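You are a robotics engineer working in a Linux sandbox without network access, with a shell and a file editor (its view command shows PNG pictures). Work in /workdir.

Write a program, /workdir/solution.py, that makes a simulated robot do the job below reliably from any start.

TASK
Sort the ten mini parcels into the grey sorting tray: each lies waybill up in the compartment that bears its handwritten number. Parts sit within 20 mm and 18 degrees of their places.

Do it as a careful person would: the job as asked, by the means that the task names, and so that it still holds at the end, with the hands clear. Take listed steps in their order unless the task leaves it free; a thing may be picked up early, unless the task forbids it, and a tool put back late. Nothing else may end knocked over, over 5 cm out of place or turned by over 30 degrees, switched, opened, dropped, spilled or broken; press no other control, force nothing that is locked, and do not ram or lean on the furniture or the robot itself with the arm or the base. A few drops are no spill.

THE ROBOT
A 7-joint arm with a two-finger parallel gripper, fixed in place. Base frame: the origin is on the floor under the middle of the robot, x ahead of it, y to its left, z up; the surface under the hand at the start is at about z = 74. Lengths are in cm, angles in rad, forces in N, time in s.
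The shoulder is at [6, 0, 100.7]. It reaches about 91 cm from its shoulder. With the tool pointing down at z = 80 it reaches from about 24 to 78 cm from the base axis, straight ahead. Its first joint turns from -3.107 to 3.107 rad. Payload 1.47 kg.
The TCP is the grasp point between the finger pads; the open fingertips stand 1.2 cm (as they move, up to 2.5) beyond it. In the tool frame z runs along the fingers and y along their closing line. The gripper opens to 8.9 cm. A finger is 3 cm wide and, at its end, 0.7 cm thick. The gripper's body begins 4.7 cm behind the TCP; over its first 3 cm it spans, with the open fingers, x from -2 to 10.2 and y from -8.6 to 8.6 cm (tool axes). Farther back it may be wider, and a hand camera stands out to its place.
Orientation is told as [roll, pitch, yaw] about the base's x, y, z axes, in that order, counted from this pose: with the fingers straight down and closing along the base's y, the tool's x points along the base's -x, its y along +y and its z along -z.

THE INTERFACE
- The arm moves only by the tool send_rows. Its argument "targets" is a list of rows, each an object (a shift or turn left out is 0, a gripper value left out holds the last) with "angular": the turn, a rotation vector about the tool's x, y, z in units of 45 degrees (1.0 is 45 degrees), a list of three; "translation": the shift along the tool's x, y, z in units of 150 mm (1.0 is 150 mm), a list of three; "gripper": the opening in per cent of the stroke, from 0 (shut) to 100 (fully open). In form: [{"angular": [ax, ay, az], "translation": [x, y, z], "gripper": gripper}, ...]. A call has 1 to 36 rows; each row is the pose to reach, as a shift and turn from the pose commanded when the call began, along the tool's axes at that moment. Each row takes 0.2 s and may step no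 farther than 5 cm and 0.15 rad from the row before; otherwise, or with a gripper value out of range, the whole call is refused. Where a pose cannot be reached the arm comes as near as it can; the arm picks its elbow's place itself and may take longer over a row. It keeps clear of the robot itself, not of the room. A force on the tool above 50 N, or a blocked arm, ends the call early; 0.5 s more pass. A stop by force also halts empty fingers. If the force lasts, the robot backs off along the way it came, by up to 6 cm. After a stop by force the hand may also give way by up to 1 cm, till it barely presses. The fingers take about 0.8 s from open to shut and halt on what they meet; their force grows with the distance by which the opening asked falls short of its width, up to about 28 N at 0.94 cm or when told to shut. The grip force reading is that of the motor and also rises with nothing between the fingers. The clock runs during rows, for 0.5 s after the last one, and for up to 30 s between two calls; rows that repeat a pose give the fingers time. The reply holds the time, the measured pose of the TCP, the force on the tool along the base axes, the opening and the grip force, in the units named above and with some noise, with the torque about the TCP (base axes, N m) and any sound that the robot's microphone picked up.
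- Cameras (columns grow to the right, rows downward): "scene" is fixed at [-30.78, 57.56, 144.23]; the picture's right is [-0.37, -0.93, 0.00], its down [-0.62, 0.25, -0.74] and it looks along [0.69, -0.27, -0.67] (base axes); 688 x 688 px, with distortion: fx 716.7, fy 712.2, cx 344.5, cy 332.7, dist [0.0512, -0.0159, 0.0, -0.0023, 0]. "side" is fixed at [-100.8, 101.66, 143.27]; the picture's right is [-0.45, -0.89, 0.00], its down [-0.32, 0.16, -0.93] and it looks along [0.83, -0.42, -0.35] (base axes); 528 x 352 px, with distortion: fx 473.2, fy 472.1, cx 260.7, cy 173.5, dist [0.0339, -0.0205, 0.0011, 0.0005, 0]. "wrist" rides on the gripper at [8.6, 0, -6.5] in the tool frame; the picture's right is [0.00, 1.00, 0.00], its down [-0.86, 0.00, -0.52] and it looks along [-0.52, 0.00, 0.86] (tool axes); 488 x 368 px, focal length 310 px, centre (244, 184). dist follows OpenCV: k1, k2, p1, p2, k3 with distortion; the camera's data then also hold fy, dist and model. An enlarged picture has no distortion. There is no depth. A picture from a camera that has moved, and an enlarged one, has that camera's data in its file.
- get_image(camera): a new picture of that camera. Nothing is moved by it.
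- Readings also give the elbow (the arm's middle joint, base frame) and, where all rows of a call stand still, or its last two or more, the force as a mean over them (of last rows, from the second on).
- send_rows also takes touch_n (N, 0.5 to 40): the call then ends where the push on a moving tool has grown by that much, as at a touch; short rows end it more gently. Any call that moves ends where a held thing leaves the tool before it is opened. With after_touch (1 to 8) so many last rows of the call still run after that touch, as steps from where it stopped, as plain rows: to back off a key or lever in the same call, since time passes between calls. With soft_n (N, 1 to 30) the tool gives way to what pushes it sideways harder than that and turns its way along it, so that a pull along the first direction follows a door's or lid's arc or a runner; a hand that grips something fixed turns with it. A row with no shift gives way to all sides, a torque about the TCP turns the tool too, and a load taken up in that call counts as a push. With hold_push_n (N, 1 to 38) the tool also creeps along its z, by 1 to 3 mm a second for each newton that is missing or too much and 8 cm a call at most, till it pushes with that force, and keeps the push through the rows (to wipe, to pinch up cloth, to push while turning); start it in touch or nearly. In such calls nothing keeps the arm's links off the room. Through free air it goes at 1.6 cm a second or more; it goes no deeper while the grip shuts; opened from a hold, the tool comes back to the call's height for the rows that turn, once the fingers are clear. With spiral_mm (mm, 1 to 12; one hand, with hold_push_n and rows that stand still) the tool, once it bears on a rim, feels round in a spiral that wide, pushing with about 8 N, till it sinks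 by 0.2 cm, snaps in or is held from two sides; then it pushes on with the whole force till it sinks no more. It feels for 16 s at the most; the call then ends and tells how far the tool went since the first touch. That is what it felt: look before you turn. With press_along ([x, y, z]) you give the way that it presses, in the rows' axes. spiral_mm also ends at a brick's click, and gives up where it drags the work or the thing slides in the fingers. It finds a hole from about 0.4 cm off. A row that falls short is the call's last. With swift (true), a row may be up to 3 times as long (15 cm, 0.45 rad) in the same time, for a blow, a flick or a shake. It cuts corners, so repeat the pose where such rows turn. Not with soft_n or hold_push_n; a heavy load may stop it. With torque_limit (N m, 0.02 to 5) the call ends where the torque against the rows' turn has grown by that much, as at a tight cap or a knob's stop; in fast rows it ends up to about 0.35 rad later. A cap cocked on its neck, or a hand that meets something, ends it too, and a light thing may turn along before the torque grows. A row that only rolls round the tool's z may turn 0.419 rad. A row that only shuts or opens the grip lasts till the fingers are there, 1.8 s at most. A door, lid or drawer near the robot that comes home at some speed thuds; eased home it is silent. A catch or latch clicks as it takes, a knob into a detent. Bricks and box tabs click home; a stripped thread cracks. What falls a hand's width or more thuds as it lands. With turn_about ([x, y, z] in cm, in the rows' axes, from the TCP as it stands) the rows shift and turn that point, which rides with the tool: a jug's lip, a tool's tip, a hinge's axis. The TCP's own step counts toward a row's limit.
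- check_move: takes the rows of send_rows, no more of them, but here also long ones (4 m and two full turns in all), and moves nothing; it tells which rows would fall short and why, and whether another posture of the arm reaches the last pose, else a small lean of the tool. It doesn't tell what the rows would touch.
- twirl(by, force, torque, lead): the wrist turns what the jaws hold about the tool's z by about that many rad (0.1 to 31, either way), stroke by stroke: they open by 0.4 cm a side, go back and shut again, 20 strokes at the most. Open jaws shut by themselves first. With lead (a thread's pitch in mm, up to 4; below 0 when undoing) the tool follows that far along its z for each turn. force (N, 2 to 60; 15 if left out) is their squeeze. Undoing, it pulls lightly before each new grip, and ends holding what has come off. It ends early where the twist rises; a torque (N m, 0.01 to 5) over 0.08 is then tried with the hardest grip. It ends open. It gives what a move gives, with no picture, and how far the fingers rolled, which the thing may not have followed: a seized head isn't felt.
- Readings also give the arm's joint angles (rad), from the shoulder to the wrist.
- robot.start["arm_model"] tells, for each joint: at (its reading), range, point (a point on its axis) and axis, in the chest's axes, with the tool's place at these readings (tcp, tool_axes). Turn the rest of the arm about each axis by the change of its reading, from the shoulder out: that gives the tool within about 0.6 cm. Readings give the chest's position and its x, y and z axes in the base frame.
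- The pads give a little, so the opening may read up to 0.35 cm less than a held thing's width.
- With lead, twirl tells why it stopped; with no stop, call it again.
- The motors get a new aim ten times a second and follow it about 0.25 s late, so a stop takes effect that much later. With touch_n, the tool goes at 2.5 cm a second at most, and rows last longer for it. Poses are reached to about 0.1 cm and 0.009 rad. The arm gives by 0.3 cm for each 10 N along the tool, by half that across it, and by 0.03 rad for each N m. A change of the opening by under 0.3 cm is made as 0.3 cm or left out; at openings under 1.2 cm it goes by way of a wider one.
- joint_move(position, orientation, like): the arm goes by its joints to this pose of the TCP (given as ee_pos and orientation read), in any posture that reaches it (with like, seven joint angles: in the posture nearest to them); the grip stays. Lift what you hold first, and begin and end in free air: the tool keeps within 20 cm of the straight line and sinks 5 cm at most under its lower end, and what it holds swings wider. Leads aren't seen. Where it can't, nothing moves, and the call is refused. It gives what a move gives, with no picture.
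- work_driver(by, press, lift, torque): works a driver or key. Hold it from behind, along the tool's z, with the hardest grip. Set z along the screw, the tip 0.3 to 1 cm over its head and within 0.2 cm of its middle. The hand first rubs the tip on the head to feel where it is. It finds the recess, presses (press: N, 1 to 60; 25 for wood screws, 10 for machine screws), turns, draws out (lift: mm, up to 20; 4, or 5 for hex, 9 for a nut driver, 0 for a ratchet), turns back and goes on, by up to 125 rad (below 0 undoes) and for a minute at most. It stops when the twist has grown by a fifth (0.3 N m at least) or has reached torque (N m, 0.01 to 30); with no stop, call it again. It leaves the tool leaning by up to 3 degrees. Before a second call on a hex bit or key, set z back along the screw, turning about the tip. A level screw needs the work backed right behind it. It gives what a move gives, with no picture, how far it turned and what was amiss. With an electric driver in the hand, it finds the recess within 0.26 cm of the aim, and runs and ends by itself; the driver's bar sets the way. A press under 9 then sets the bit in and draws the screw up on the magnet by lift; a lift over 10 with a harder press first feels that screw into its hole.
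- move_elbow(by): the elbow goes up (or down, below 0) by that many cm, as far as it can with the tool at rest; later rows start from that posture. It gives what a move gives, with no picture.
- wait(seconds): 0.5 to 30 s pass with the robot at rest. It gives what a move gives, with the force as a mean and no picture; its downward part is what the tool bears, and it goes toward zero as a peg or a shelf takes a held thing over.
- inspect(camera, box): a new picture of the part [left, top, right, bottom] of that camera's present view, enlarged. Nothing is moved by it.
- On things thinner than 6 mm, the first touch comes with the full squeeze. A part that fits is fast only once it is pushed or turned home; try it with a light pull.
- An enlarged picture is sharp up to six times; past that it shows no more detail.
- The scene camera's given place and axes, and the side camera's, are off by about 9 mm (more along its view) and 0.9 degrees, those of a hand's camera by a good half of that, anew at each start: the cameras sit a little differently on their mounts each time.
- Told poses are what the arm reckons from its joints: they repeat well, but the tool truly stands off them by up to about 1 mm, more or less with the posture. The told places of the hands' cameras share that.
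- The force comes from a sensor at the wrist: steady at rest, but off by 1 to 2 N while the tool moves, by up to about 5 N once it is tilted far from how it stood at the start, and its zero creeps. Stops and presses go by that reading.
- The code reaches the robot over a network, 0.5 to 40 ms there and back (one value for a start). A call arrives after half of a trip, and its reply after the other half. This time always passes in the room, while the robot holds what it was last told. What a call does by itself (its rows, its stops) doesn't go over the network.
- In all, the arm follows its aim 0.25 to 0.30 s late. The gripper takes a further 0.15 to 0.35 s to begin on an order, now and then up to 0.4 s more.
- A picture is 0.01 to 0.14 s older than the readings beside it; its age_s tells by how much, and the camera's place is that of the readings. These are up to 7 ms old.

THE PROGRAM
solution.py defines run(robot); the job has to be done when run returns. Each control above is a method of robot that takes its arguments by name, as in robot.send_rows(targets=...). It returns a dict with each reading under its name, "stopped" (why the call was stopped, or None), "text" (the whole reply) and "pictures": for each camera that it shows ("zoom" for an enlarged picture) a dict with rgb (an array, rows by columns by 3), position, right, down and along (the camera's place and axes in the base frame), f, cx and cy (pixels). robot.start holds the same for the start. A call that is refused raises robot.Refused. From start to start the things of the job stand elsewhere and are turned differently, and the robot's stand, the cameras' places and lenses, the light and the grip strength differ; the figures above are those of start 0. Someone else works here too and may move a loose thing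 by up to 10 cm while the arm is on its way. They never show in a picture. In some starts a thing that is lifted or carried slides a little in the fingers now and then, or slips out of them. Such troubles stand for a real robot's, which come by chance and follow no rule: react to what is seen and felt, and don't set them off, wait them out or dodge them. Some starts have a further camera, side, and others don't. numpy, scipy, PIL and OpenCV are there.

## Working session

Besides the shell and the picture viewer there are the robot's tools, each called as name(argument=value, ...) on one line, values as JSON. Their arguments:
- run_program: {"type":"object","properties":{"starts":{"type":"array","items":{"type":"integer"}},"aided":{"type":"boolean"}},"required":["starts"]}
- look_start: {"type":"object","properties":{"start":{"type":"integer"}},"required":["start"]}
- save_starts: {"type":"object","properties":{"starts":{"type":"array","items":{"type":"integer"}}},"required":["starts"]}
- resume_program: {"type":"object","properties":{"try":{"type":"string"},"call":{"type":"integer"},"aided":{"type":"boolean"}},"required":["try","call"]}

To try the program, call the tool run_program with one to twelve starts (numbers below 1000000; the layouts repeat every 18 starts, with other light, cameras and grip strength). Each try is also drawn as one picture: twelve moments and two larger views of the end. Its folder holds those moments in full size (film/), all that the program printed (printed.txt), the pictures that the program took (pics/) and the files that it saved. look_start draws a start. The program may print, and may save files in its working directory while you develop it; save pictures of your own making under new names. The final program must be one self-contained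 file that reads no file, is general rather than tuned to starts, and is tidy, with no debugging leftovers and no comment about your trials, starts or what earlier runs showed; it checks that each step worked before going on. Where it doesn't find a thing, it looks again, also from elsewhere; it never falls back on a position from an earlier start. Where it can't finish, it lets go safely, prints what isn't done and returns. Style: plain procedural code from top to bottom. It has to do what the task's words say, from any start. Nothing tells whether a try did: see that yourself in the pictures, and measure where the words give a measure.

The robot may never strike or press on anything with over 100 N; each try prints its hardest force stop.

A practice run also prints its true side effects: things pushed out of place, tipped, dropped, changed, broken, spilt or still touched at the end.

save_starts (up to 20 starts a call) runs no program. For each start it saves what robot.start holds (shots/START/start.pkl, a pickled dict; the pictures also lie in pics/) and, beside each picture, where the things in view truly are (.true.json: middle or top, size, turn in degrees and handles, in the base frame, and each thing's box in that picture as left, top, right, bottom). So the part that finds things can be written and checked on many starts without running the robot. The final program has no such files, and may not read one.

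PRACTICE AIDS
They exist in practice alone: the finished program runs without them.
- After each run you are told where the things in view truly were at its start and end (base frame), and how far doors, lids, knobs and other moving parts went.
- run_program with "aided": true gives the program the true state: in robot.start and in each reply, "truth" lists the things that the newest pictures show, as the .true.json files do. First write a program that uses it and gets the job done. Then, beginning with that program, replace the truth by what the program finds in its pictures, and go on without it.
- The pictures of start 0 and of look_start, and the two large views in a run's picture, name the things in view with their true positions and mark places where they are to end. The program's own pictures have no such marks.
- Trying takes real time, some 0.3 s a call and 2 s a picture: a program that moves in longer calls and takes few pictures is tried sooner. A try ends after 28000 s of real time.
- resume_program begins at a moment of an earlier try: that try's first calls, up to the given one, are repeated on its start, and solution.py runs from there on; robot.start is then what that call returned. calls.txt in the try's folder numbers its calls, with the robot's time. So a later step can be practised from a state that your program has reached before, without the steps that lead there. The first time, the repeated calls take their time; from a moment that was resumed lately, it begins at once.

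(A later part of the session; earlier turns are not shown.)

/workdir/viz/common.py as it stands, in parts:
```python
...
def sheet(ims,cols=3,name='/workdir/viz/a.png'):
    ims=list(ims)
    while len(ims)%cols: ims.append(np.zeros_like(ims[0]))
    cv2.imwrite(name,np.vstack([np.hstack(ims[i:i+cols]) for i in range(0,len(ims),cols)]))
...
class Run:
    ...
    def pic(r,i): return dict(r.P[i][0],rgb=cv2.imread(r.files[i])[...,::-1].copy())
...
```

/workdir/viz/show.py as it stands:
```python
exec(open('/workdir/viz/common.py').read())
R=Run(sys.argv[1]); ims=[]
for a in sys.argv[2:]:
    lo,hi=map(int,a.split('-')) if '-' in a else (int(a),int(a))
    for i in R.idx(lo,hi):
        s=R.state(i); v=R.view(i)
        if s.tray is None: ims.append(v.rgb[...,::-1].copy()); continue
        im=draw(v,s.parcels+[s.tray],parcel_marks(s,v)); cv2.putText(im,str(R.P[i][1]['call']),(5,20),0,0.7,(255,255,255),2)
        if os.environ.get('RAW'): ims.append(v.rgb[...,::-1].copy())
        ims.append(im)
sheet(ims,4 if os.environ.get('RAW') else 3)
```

```bash
cd /workdir; grep -v "refit\|extra send_rows {'stopped" runs/009_start3/log.txt | cut -c1-210 | sed -n 12,260p | grep -n -B9 -A9 "TROUBLE\|extra\|check gap" | cut -d- -f2- | head -170
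```

```text
[   41 c40] STUDY #? tb(17.1,-14.6) z1.88 up[0. 0. 1.] size[9.82 5.45 3.75] n 10
[   55 c48] study -> #16 tb(17.2,-14.5) z1.83 up[0. 0. 1.] size[9.91 5.45 3.65] misfit [0.08 0.31]
[   56 c48]   plan 0.1s grasps 92 goals 330 tray True -> grasp [130.   0.   0.] 1.6 open 7.6 cost -1.6 goal [-16.82   8.1    3.33] up [-0. -0.  1.] hand [-141.   -0.    0.] level 2.7
[   68 c57]   hold shift [-0.3  -0.01  0.28] turn [-0.8 -2.2 -1.3] gap 5.31 fit 79 0.82
[   68 c57]   plan 0.2s grasps 1 goals 330 tray True -> grasp [130.  -0.   0.] 1.6 open 7.6 cost -1.6 goal [-16.82   8.1    3.33] up [-0. -0.  1.] hand [-142.   -1.    2.] level 2.7
[   70 c58]   follow stopped stopped in row 5: the held thing left the tool; the commanded pose is now the measured one {'step': 2.0} off 34.60 0.98 [ 0.35  0.23 -0.16  2.23  0.05  0.67  0.47]
7:[   70 c58]   check gap 3.99 of 5.41 stopped in row 5: the held thing left the tool; the commanded pose is now the measured one
8:[   70 c58] TROUBLE a parcel slipped out of the fingers
[   78 c66] STUDY #? tb(2.0,-15.9) z1.92 up[ 0. -0.  1.] size[10.21  5.32  3.85] n 10
[   86 c74] study -> #58 tb(2.1,-15.8) z1.91 up[0. 0. 1.] size[10.21  5.51  3.82] misfit [0.12 0.24]
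[   87 c74]   plan 0.2s grasps 92 goals 330 tray True -> grasp [145.   0.   0.] 1.9 open 7.7 cost -2.0 goal [-16.68  -3.8    3.41] up [-0. -0.  1.] hand [-141.   -0.    0.] level 2.7
[   98 c83]   hold shift [-0.13 -0.02  0.17] turn [-0.8 -0.5 -0.1] gap 5.4 fit 77 0.77
[   98 c83]   plan 0.2s grasps 1 goals 330 tray True -> grasp [145.   0.   0.] 1.9 open 7.7 cost -2.0 goal [-16.68  -3.8    3.41] up [-0. -0.  1.] hand [-141.   -1.    1.] level 2.7
[  103 c85]   hold shift [-0.01 -0.01  0.  ] turn [0.  0.1 0.3] gap 5.4 fit 82 0.82
[  110 c88]   lowered True dz 0.01 dxy [-0.02 -0.  ] touch [ 0.63  0.26  0.24  2.31 -0.09  0.57  0.25]
[  114 c91] placed True #58 tb(-16.7,-3.8) z2.11 up[ 0.02 -0.01  1.  ] size[10.21  5.51  3.82] sorted True [-0.01 -0.02  1.81]
[  114 c91] STUDY #? tb(-39.9,2.2) z1.62 up[0. 0. 1.] size[10.72  5.7   3.23] n 10
-
[  240 c172]   follow stopped stopped in row 6: the force on the tool changed by as much as was asked; the commanded pose now lies on the row's line, as far along as the tool got {'step': 0.45, 'touch_n': 5} of
[  240 c172]   lowered False dz 1.15 dxy [0.01 0.02] touch [ 0.5   0.92 -0.39  1.44 -0.42  1.37  2.32]
[  241 c174]   hold shift [-0.25 -0.    0.16] turn [-0.  -0.9  0.1] gap 5.13 fit 25 0.93
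[  241 c174]   plan 0.1s grasps 1 goals 132 tray False -> grasp [69.  1. 50.] 3.4 open 7.3 cost -1.7 goal [29.59 -9.43  3.33] up [ 0. -0.  1.] hand [68.  0. 51.] level 3.0
[  243 c176]   hold shift [-0.08 -0.    0.06] turn [-0.1 -0.6  0.1] gap 5.13 fit 25 0.96
[  246 c178]   follow stopped stopped in row 5: the force on the tool changed by as much as was asked; the commanded pose now lies on the row's line, as far along as the tool got {'step': 0.45, 'touch_n': 5} of
[  246 c178]   lowered False dz 1.36 dxy [ 0.04 -0.01] touch [ 0.51  0.93 -0.4   1.41 -0.42  1.4   2.31]
[  247 c180]   hold shift [-0.02 -0.    0.03] turn [0.1 0.1 0.1] gap 5.13 fit 24 0.96
[  247 c180] placed False #? tb(29.6,-9.5) z4.99 up[0.01 0.   1.  ] size[10.51  5.12  4.26] sorted False 
55:[  247 c180] TROUBLE a parcel could not be put where it was meant to go
[  248 c180]   plan 0.1s grasps 1 goals 132 tray False -> grasp [69.  0. 52.] 3.4 open 7.3 cost -1.7 goal [29.59 -9.43  3.33] up [ 0. -0.  1.] hand [69.  1. 52.] level 3.0
[  249 c182]   hold shift [-0.01 -0.    0.01] turn [0.1 0.2 0.1] gap 5.13 fit 25 0.93
[  253 c184]   follow stopped stopped in row 6: the force on the tool changed by as much as was asked; the commanded pose now lies on the row's line, as far along as the tool got {'step': 0.45, 'touch_n': 5} of
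[  253 c184]   lowered False dz 1.20 dxy [0.04 0.03] touch [ 0.51  0.92 -0.4   1.42 -0.42  1.39  2.31]
[  255 c186]   hold shift [-0.01 -0.    0.01] turn [0.1 0.  0.1] gap 5.13 fit 25 0.93
[  255 c186]   plan 0.1s grasps 1 goals 132 tray False -> grasp [69.  1. 52.] 3.4 open 7.3 cost -1.7 goal [29.59 -9.43  3.33] up [ 0. -0.  1.] hand [68.  1. 51.] level 3.0
[  257 c188]   hold shift [ 0.02 -0.   -0.03] turn [ 0.  -0.2  0. ] gap 5.13 fit 25 0.96
[  260 c190]   follow stopped stopped in row 6: the force on the tool changed by as much as was asked; the commanded pose now lies on the row's line, as far along as the tool got {'step': 0.45, 'touch_n': 5} of
[  260 c190]   lowered False dz 1.23 dxy [0.04 0.  ] touch [ 0.51  0.93 -0.4   1.42 -0.42  1.39  2.31]
-
[  319 c228]   hold shift [ 0.02 -0.02 -0.1 ] turn [ 0.4 -0.7  0. ] gap 5.13 fit 64 0.67
[  331 c231]   lowered True dz -0.08 dxy [0.03 0.06] touch [ 0.25  0.61  0.52  1.83 -0.4   0.8  -2.84]
[  336 c234] placed True #21 tb(-9.6,8.1) z2.56 up[-0.03 -0.01  1.  ] size[10.43  5.29  4.2 ] sorted True [0.11 0.05 2.26]
[  336 c234] STUDY #? tb(-38.1,11.6) z2.07 up[-0.  0.  1.] size[8.75 5.15 4.14] n 10
[  345 c244] study -> #70 tb(-38.1,11.6) z2.02 up[ 0. -0.  1.] size[8.76 5.3  4.04] misfit [0.07 0.15]
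[  346 c244]   plan 0.1s grasps 78 goals 330 tray True -> grasp [165.  -0.   0.] 1.9 open 7.5 cost -1.9 goal [-2.28 -3.63  3.52] up [-0. -0.  1.] hand [-141.   -0.    0.] level 6.0
[  360 c255]   hold shift [-0.23 -0.04  0.27] turn [-1.2 -1.5 -0. ] gap 5.01 fit 72 0.81
[  360 c255]   plan 0.2s grasps 1 goals 330 tray True -> grasp [165.  -0.  -0.] 1.9 open 7.5 cost -1.9 goal [-2.28 -3.63  3.52] up [-0. -0.  1.] hand [-141.   -1.    2.] level 6.0
[  364 c256]   follow stopped stopped in row 10: the held thing left the tool; the commanded pose is now the measured one {'step': 2.0} off 33.02 0.53 [ 1.13  0.36  0.1   1.93 -0.05  0.84  1.09]
92:[  364 c256]   check gap 3.75 of 5.11 stopped in row 10: the held thing left the tool; the commanded pose is now the measured one
93:[  364 c256] TROUBLE a parcel slipped out of the fingers
[  374 c266] STUDY #? tb(-36.0,2.3) z2.12 up[-0. -0.  1.] size[8.55 5.22 4.25] n 10
[  384 c276] study -> #70 tb(-36.0,2.3) z2.02 up[0. 0. 1.] size[8.73 5.22 4.03] misfit [0.06 0.15]
[  385 c276]   plan 0.1s grasps 78 goals 330 tray True -> grasp [180.  -0.   0.] 1.9 open 7.4 cost -2.0 goal [-2.28 -3.63  3.52] up [0. 0. 1.] hand [-141.   -0.    0.] level 6.0
[  396 c285]   hold shift [-0.16 -0.    0.21] turn [-1.  -1.1 -0.2] gap 5.01 fit 79 0.92
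[  396 c285]   plan 0.2s grasps 1 goals 330 tray True -> grasp [180.   0.   0.] 1.9 open 7.4 cost -2.0 goal [-2.28 -3.63  3.52] up [0. 0. 1.] hand [-141.   -1.    1.] level 6.0
[  401 c287]   hold shift [-0.06 -0.    0.03] turn [ 0.  -0.5 -0. ] gap 5.01 fit 76 0.89
[  407 c290]   lowered True dz 0.06 dxy [ 0.01 -0.02] touch [ 0.66  0.23 -0.11  2.33  0.09  0.55 -0.2 ]
[  409 c293] placed True #70 tb(-2.3,-3.4) z2.34 up[-0.04  0.01  1.  ] size[8.73 5.22 4.03] sorted True [-0.21 -0.05  2.04]
[  409 c293] STUDY #? tb(16.3,-12.5) z1.91 up[0. 0. 1.] size[9.79 5.29 3.81] n 10
-
[  449 c330]   plan 0.2s grasps 62 goals 330 tray True -> grasp [55. -0.  0.] 2.8 open 7.7 cost -2.4 goal [-9.48 -3.72  3.86] up [-0. -0.  1.] hand [-141.   -0.    0.] level 6.0
[  458 c341]   hold shift [-0.15  0.01  0.45] turn [0.3 0.2 0.6] gap 5.4 fit 48 0.62
[  458 c341]   plan 0.3s grasps 1 goals 330 tray True -> grasp [55.  0. -0.] 2.8 open 7.7 cost -2.4 goal [-9.48 -3.72  3.86] up [-0. -0.  1.] hand [-140.    0.   -0.] level 6.0
[  465 c343]   hold shift [ 0.02 -0.02 -0.11] turn [-1.  -0.9 -0.2] gap 5.4 fit 29 0.43
[  471 c346]   lowered True dz -0.05 dxy [0.03 0.03] touch [ 0.17  0.28  0.54  2.33 -0.24  0.58  0.19]
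[  473 c349] placed True #63 tb(-9.5,-3.7) z2.65 up[0.05 0.   1.  ] size[8.98 5.48 4.72] sorted True [-0.05  0.01  2.35]
[  473 c349] STUDY #? tb(43.5,-0.4) z1.73 up[0. 0. 1.] size[9.34 5.36 3.47] n 10
[  481 c357] study -> #76 tb(43.5,-0.4) z1.69 up[-0.  0.  1.] size[9.32 5.47 3.37] misfit [0.06 0.18]
[  482 c357]   plan 0.2s grasps 53 goals 330 tray True -> grasp [-127.    5.    0.] 1.6 open 7.7 cost -0.0 goal [ 4.92 -3.55  3.19] up [0. 0. 1.] hand [-141.   -0.    0.] level 2.7
121:[  491 c367] TROUBLE a parcel was not where the fingers went for it
[  503 c381] STUDY #? tb(43.3,9.4) z1.62 up[-0. -0.  1.] size[9.42 5.48 3.23] n 10
[  508 c389] study -> #76 tb(43.2,9.4) z1.63 up[0. 0. 1.] size[9.43 5.55 3.25] misfit [0.06 0.18]
[  508 c389]   plan 0.2s grasps 24 goals 330 tray True -> grasp [-128.   10.   10.] 1.3 open 7.7 cost 0.8 goal [ 4.92 -3.55  3.13] up [0. 0. 1.] hand [-141.   -0.   10.] level 6.0
[  517 c400]   hold shift [-0.19 -0.07  0.21] turn [ 3.  -1.3 -0.4] gap 5.49 fit 79 0.81
[  517 c400]   plan 0.2s grasps 1 goals 330 tray True -> grasp [-128.   10.   10.] 1.3 open 7.7 cost 0.8 goal [ 4.92 -3.55  3.13] up [0. 0. 1.] hand [-142.    3.   11.] level 6.0
[  521 c401]   follow stopped stopped in row 24: the held thing left the tool; the commanded pose is now the measured one {'step': 2.0} off 13.43 0.06 [-0.02  0.11  0.14  2.35  0.08  0.48 -0.68]
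128:[  521 c401]   check gap 4.08 of 5.59 stopped in row 24: the held thing left the tool; the commanded pose is now the measured one
129:[  521 c401] TROUBLE a parcel slipped out of the fingers
[  527 c409] STUDY #? tb(22.3,-7.8) z1.72 up[-0.  0.  1.] size[9.29 5.35 3.44] n 10
[  533 c417] study -> #76 tb(22.3,-7.9) z1.69 up[-0. -0.  1.] size[9.32 5.36 3.39] misfit [0.06 0.17]
[  536 c417]   plan 0.2s grasps 105 goals 330 tray True -> grasp [-138.    0.    0.] 1.3 open 7.6 cost -1.2 goal [ 4.92 -3.55  3.19] up [0. 0. 1.] hand [-141.   -0.    0.] level 2.7
[  543 c426]   hold shift [-0.17 -0.01  0.15] turn [ 0.9 -0.4  0.6] gap 5.19 fit 90 0.95
[  544 c426]   plan 0.2s grasps 1 goals 330 tray True -> grasp [-138.   -0.   -0.] 1.3 open 7.6 cost -1.2 goal [ 4.92 -3.55  3.19] up [0. 0. 1.] hand [-140.    1.    0.] level 2.7
[  547 c428]   hold shift [-0.01 -0.    0.01] turn [ 0.6 -0.2  0.2] gap 5.19 fit 90 0.92
[  551 c431]   lowered True dz 0.04 dxy [-0.01  0.  ] touch [ 0.33  0.28  0.09  2.27 -0.08  0.58 -0.23]
[  553 c434] placed True #76 tb(4.9,-3.5) z2.04 up[-0.01  0.01  1.  ] size[9.32 5.36 3.39] sorted True [-0.09 -0.    1.74]
[  553 c434] STUDY #? tb(34.7,4.2) z2.60 up[-0.  1. -0.] size[9.8  5.2  3.87] n 10
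-
[  577 c450]   plan 0.2s grasps 1 goals 864 tray False -> grasp [-152.   -0.   60.] 3.4 open 6.1 cost -1.1 goal [29.59 -5.93  6.19] up [-1.  0.  0.] hand [-141.    1.  -30.] level 3.0
[  585 c452]   hold shift [-0.03 -0.03  0.42] turn [-0.5 -6.8 -0.4] gap 3.87 fit 35 0.53
[  585 c452]   plan 0.2s grasps 1 goals 864 tray False -> grasp [-140.    1.  -30.] 3.4 open 6.1 cost -1.1 goal [29.59 -5.93  6.19] up [-1.  0.  0.] hand [-141.    1.  -23.] level 3.0
[  587 c454]   hold shift [ 0.09 -0.01 -0.  ] turn [-0.3 -2.2  0.3] gap 3.87 fit 39 0.61
[  592 c457]   lowered True dz -0.07 dxy [ 0.03 -0.06] touch [ 0.12  0.75 -0.09  1.32 -0.16  1.36 -0.56]
[  595 c460] placed True #? tb(29.7,-4.8) z4.99 up[-1.  0. -0.] size[9.99 5.06 3.88] sorted False 
[  595 c460] STUDY #? tb(29.7,-4.8) z4.99 up[-1.  0. -0.] size[9.99 5.06 3.88] n 10
[  602 c467] study -> #? tb(29.8,-4.9) z5.03 up[-1.  0.  0.] size[10.05  5.01  3.75] misfit None
[  605 c467]   plan 0.2s grasps 120 goals 408 tray False -> grasp [-53.  -0. -40.] 3.4 open 7.2 cost -2.1 goal [29.59 -5.93  3.07] up [ 0. -0.  1.] hand [-111.    0.   50.] level 3.0
151:[  616 c477]   extra send_rows {'heard': 'crack'}
152:[  616 c477]   check gap 4.59 of 5.01 None
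[  616 c478]   hold shift [-0.06 -0.04  0.69] turn [ 1.7 -6.5 -0.2] gap 4.59 fit 24 0.92
[  617 c478]   plan 0.2s grasps 1 goals 408 tray False -> grasp [-53.   0. -40.] 3.4 open 7.2 cost -2.1 goal [29.59 -5.93  3.07] up [ 0. -0.  1.] hand [-113.    1.   57.] level 3.0
[  624 c480]   hold shift [-0.03 -0.03  0.12] turn [-0.5  1.4  0. ] gap 4.59 fit 26 1.00
[  629 c483]   lowered True dz 0.03 dxy [0.02 0.03] touch [-0.46  0.67  0.09  1.88  1.16  1.03 -2.44]
[  631 c486] placed True #? tb(29.8,-6.3) z1.87 up[-0. -0.  1.] size[10.05  5.01  3.75] sorted False 
[  631 c486] STUDY #? tb(29.8,-6.3) z1.87 up[-0. -0.  1.] size[10.05  5.01  3.75] n 10
[  638 c494] study -> #35 tb(29.9,-6.3) z1.95 up[0. 0. 1.] size[10.07  4.72  3.89] misfit [0.15 0.21]
[  640 c494]   plan 0.2s grasps 84 goals 330 tray True -> grasp [-110.   -0.    0.] 1.9 open 6.9 cost -2.0 goal [4.78 8.35 3.45] up [0. 0. 1.] hand [-141.   -0.    0.] level 6.0
[  650 c503]   hold shift [-0.14 -0.    0.2 ] turn [-0.4 -0.1 -1.3] gap 4.59 fit 70 0.80
```

View /workdir/runs/009_start3/film.png

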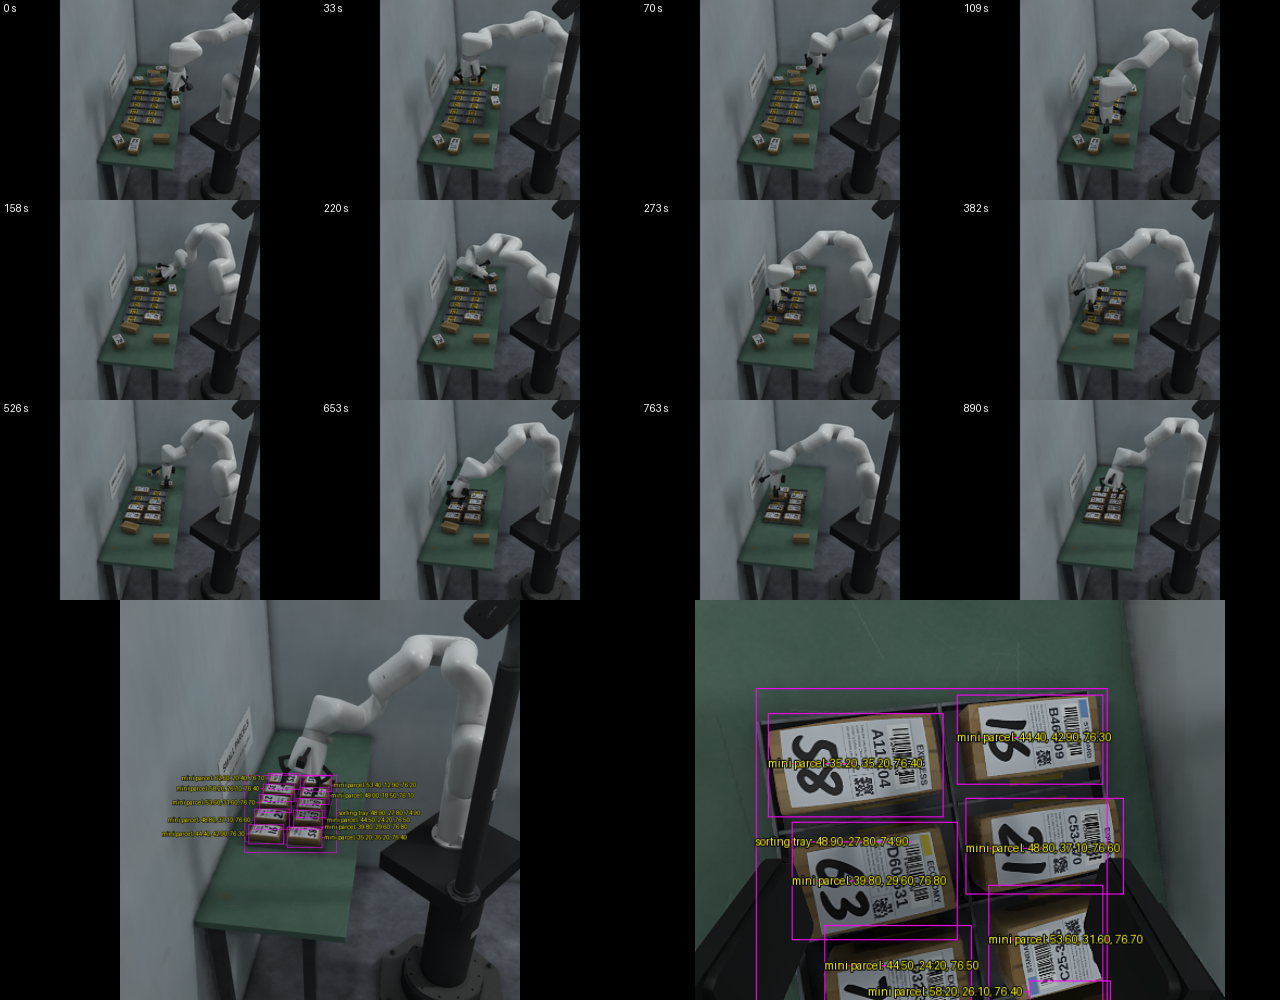

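```bash
cd /workdir && grep -H "heard\|leant" runs/00[89]*/log.txt | cut -c1-200; grep -B7 -A3 "crack" runs/009_start3/log.txt | cut -c1-200; grep -h "hold shift" runs/009_start3/log.txt | awk '{for(i=1;i<=NF;i++) if($i=="gap") printf "%s ",$(i+1)}'; python3 viz/show.py 009_start3 470-494 
```

```text
runs/008_start14/log.txt:[  499 c389]   extra send_rows {'the wrist leant on something, up to 19 N': '', 'stops so far': 1, 'stopped in row 5': 'the arm was blocked; the commanded pose is now the meas
runs/008_start14/log.txt:[  499 c390]   extra send_rows {'the wrist leant on something, up to 36 N': '', 'stops so far': 2, 'stopped in row 2': 'the arm was blocked; the commanded pose is now the meas
runs/009_start3/log.txt:[  616 c477]   extra send_rows {'heard': 'crack'}
[  595 c460] placed True #? tb(29.7,-4.8) z4.99 up[-1.  0. -0.] size[9.99 5.06 3.88] sorted False 
[  595 c460] STUDY #? tb(29.7,-4.8) z4.99 up[-1.  0. -0.] size[9.99 5.06 3.88] n 10
[  602 c467]   refit 3 views good 171 share 0.84 moved 0.16 0.01 [10.05  5.01  3.75]
[  602 c467] study -> #? tb(29.8,-4.9) z5.03 up[-1.  0.  0.] size[10.05  5.01  3.75] misfit None
[  605 c467]   plan 0.2s grasps 120 goals 408 tray False -> grasp [-53.  -0. -40.] 3.4 open 7.2 cost -2.1 goal [29.59 -5.93  3.07] up [ 0. -0.  1.] hand [-111.    0.   50.] level 3.0
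[  610 c472]   refit 1 views good 60 share 0.88 moved 0.18 0.01 [10.05  5.01  3.75]
[  614 c475]   refit 1 views good 25 share 0.61 moved 0.08 0.01 [10.05  5.01  3.75]
[  616 c477]   extra send_rows {'heard': 'crack'}
[  616 c477]   check gap 4.59 of 5.01 None
[  616 c478]   hold shift [-0.06 -0.04  0.69] turn [ 1.7 -6.5 -0.2] gap 4.59 fit 24 0.92
[  617 c478]   plan 0.2s grasps 1 goals 408 tray False -> grasp [-53.   0. -40.] 3.4 open 7.2 cost -2.1 goal [29.59 -5.93  3.07] up [ 0. -0.  1.] hand [-113.    1.   57.] level 3.0
5.31 5.4 5.4 5.52 5.52 5.13 5.13 5.13 5.13 5.13 5.13 5.13 5.13 5.13 5.13 5.13 5.13 5.13 5.13 5.13 5.13 5.13 5.13 5.13 5.13 5.01 5.01 5.01 5.31 5.31 5.4 5.4 5.49 5.19 5.19 3.87 3.87 3.87 4.59 4.59 4.59 4.59 5.19 5.19 5.19 5.19 5.19 5.19 5.19 5.19 5.19 3.51 3.51 4.71 4.71 4.71 4.71 
```

View /workdir/viz/a.png

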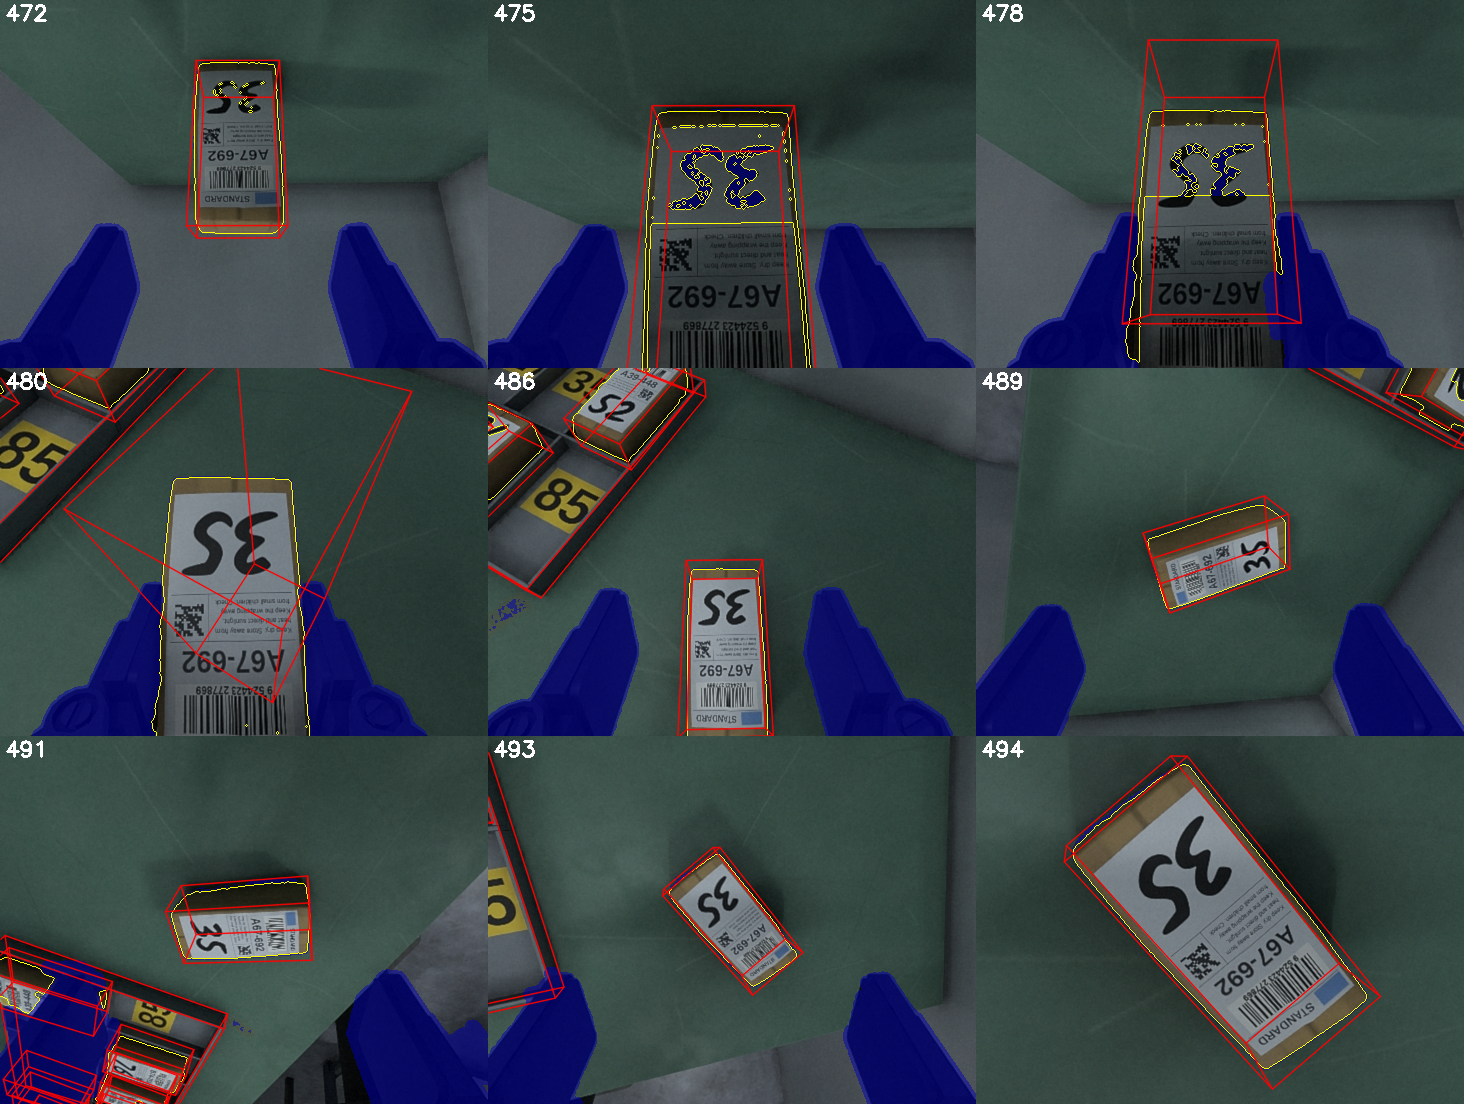

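```bash
cd /workdir && grep -n "#27" runs/009_start3/log.txt | cut -c1-150; ls runs/009_start3/film; python3 - <<'EOF'
exec(open('/workdir/viz/common.py').read())
R=Run('009_start3'); n=len(R.P)
sheet([cv2.resize(R.pic(i)['rgb'][...,::-1],None,fx=1.3,fy=1.3) for i in range(n-3,n)])
EOF
tail -3 runs/009_start3/calls.txt; sed -n 1,3p runs/009_start3/printed.txt
```

```text
285:[  758 c581] study -> #27 tb(-33.5,4.3) z2.24 up[ 0. -0.  1.] size[9.7  5.31 4.49] misfit [0.07 0.17]
294:[  786 c598] placed True #27 tb(-2.5,8.3) z2.50 up[-0.05  0.01  1.  ] size[9.7  5.31 4.49] sorted True [-0.04 -0.1   2.2 ]
344:[  903 c678]     #27 tb(-2.5,8.6) z2.61 up[0.04 0.03 1.  ] size[9.7  5.31 4.49] [-0.29 -0.12  2.31]
00_0s.png
01_33s.png
02_70s.png
03_109s.png
04_158s.png
05_220s.png
06_273s.png
07_382s.png
08_526s.png
09_653s.png
10_763s.png
11_890s.png
676 888.8 s get_image
677 890.0 s joint_move
678 890.1 s get_image
Trying again: a parcel slipped out of the fingers.
Trying again: a parcel could not be put where it was meant to go.
Trying again: a parcel slipped out of the fingers.
```

View /workdir/viz/a.png

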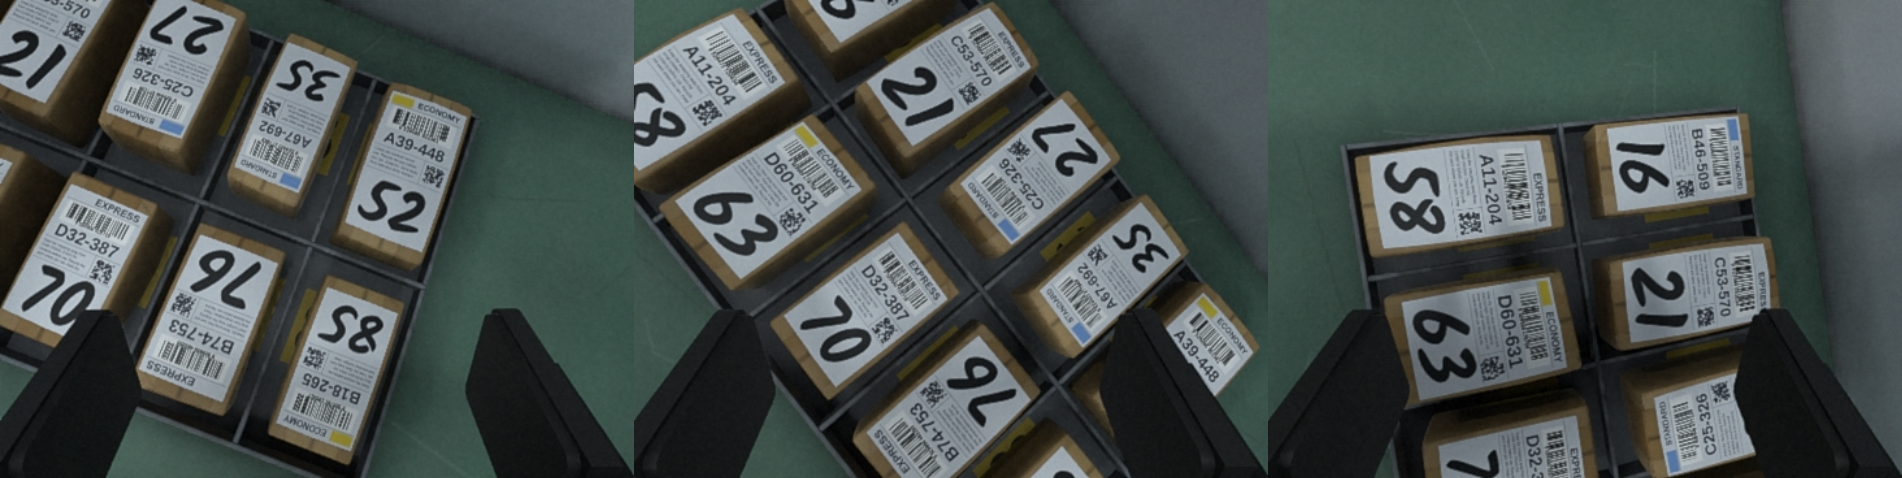

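```bash
cd /workdir && sed -n 473,479p runs/009_start3/calls.txt; cat > solution.py <<'EOF'
def run(robot):
    def show(tag, r):
        print(tag, r['finger_gap'], r['grasp_force'], r['force'], r['wrist_torque'], r['ee_pos'], r.get('heard'))
    show('start', robot.start)
    for g in (5.3, 5.0, 4.7, 4.4, 4.1, 3.8, 3.5):
        show(g, robot.send_rows(targets=[{"gripper": 100 * g / 8.9}]))
        show('  w', robot.wait(seconds=1))
    for g in (4.85, 4.75, 4.65, 4.55):
        robot.send_rows(targets=[{"gripper": 100 * 5.6 / 8.9}])
        show(g, robot.send_rows(targets=[{"gripper": 100 * g / 8.9}]))
        show('  w', robot.wait(seconds=1))
EOF
```

```text
473 593.2 s send_rows
474 596.0 s send_rows
475 596.0 s get_image
476 597.4 s send_rows
477 598.7 s send_rows
478 598.8 s get_image
479 605.1 s send_rows
```

resume_program(try="009_start3", call=475)

```text
start 3: the program ran to its end; ended at 631 s after 26 calls; force stops 0; side effects: mini is still touched; picture: runs/010_start3/film.png
truly, at the start (base frame, cm): 
truly, at the end (base frame, cm): 
start 7.2 0.1 [-2.1, -0.1, 0.7] [0.04, -0.2, 0.19] [62.49, -0.97, 80.46] None
5.3 5.28 0.1 [-2.1, -0.3, 0.9] [0.08, -0.18, 0.19] [62.49, -0.96, 80.48] None
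  w 5.28 0.0 [-2.1, -0.1, 1.0] [0.07, -0.17, 0.18] [62.49, -0.96, 80.48] None
5.0 5.04 1.1 [-2.0, 0.0, 1.1] [0.07, -0.18, 0.18] [62.49, -0.95, 80.48] None
  w 5.04 0.8 [-1.9, 0.0, 1.0] [0.06, -0.19, 0.19] [62.49, -0.95, 80.48] None
4.7 4.95 10.4 [-2.3, -0.2, 1.2] [0.09, -0.18, 0.19] [62.49, -0.95, 80.49] None
  w 4.95 10.9 [-2.1, 0.0, 1.4] [0.04, -0.18, 0.18] [62.49, -0.95, 80.49] None
4.4 4.92 17.2 [-1.9, -0.2, 0.9] [0.07, -0.17, 0.18] [62.49, -0.94, 80.5] None
  w 4.92 16.5 [-2.1, 0.0, 1.1] [0.03, -0.16, 0.18] [62.49, -0.94, 80.5] None
4.1 4.8 23.9 [-2.0, -0.1, 1.1] [0.06, -0.16, 0.19] [62.48, -0.93, 80.51] None
  w 4.8 24.4 [-2.2, 0.1, 1.5] [0.08, -0.18, 0.17] [62.49, -0.93, 80.5] None
3.8 4.8 23.6 [-1.9, -0.1, 1.4] [0.09, -0.17, 0.17] [62.49, -0.93, 80.5] None
  w 4.8 23.9 [-2.3, 0.1, 1.7] [0.03, -0.16, 0.19] [62.49, -0.93, 80.51] None
3.5 4.8 24.1 [-1.9, -0.1, 1.5] [0.1, -0.19, 0.19] [62.49, -0.93, 80.5] None
  w 4.8 24.2 [-1.9, 0.0, 1.6] [0.08, -0.15, 0.18] [62.48, -0.93, 80.5] None
4.85 4.92 2.5 [-2.0, -0.1, 1.1] [0.07, -0.17, 0.18] [62.48, -0.93, 80.5] None
  w 4.92 2.0 [-2.0, 0.1, 1.0] [0.03, -0.16, 0.17] [62.48, -0.93, 80.5] None
4.75 4.89 4.3 [-2.0, 0.0, 1.3] [0.07, -0.13, 0.16] [62.48, -0.92, 80.5] None
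  w 4.89 4.3 [-1.9, -0.1, 1.2] [0.09, -0.17, 0.16] [62.48, -0.92, 80.5] None
4.65 4.89 7.7 [-1.9, -0.2, 1.1] [0.11, -0.15, 0.18] [62.48, -0.91, 80.51] None
  w 4.89 7.4 [-2.0, 0.0, 1.1] [0.08, -0.19, 0.18] [62.48, -0.91, 80.51] None
4.55 4.89 10.8 [-2.0, -0.1, 1.1] [0.06, -0.15, 0.18] [62.47, -0.9, 80.51] None
  w 4.89 10.4 [-2.2, -0.1, 1.3] [0.08, -0.15, 0.19] [62.47, -0.9, 80.51] None
```

```bash
cd /workdir && cat > solution.py <<'EOF'
import numpy as np
from scipy.spatial.transform import Rotation
def run(robot):
    def show(tag, r):
        print(tag, r['finger_gap'], r['grasp_force'], r['force'], r['wrist_torque'], r['ee_pos'], r.get('heard'))
    R=Rotation.from_euler('xyz',robot.start['orientation']).as_matrix()@np.diag([-1.,1,-1])
    show('start', robot.start)
    show('close', robot.send_rows(targets=[{"gripper": 100 * 3.51 / 8.9}]))
    for k in range(4):
        show('  w', robot.wait(seconds=0.5))
    for k in range(4):
        show('lift', robot.send_rows(targets=[{"translation": list(R.T@[0,0,1/15])}]))
    for k in range(4):
        show('  w', robot.wait(seconds=2))
EOF
```

```text
(no output)
```

resume_program(try="009_start3", call=475)

```text
start 3: the program ran to its end; ended at 615 s after 13 calls; force stops 0; side effects: mini broken; mini is still touched; picture: runs/011_start3/film.png
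truly, at the start (base frame, cm): 
truly, at the end (base frame, cm): 
start 7.2 0.1 [-2.1, -0.1, 0.7] [0.04, -0.2, 0.19] [62.5, -0.97, 80.47] None
close 4.68 27.6 [-2.3, 0.2, 2.1] [0.05, -0.17, 0.18] [62.49, -0.92, 80.51] None
  w 4.59 27.8 [-2.4, -0.1, 2.9] [0.07, -0.11, 0.18] [62.49, -0.93, 80.52] None
  w 4.59 28.1 [-2.5, 0.3, 3.0] [0.03, -0.14, 0.17] [62.49, -0.93, 80.52] crack
  w 4.59 27.8 [-1.4, 0.0, 3.0] [0.1, -0.16, 0.18] [62.48, -0.93, 80.52] None
  w 4.59 27.6 [-2.2, 0.0, 2.9] [0.11, -0.22, 0.19] [62.48, -0.93, 80.52] None
lift 4.65 14.4 [-1.9, -0.2, 0.2] [0.07, -0.16, 0.16] [62.42, -0.98, 81.49] None
lift 4.59 27.6 [-2.1, -0.3, 0.2] [0.09, -0.17, 0.19] [62.42, -0.99, 82.44] None
lift 4.59 28.0 [-2.2, -0.1, 0.1] [0.06, -0.21, 0.2] [62.48, -0.95, 83.43] None
lift 4.59 28.0 [-1.9, -0.2, 0.3] [0.09, -0.16, 0.17] [62.45, -0.97, 84.42] None
  w 4.59 28.0 [-1.8, -0.1, 0.3] [0.06, -0.14, 0.16] [62.48, -0.97, 84.51] None
  w 4.59 27.9 [-1.9, 0.1, 0.3] [0.05, -0.15, 0.15] [62.48, -0.97, 84.52] None
  w 4.59 28.2 [-2.0, 0.0, 0.5] [0.07, -0.16, 0.15] [62.48, -0.97, 84.51] None
  w 4.59 27.8 [-1.7, 0.0, 0.5] [0.08, -0.12, 0.14] [62.47, -0.97, 84.51] None
```

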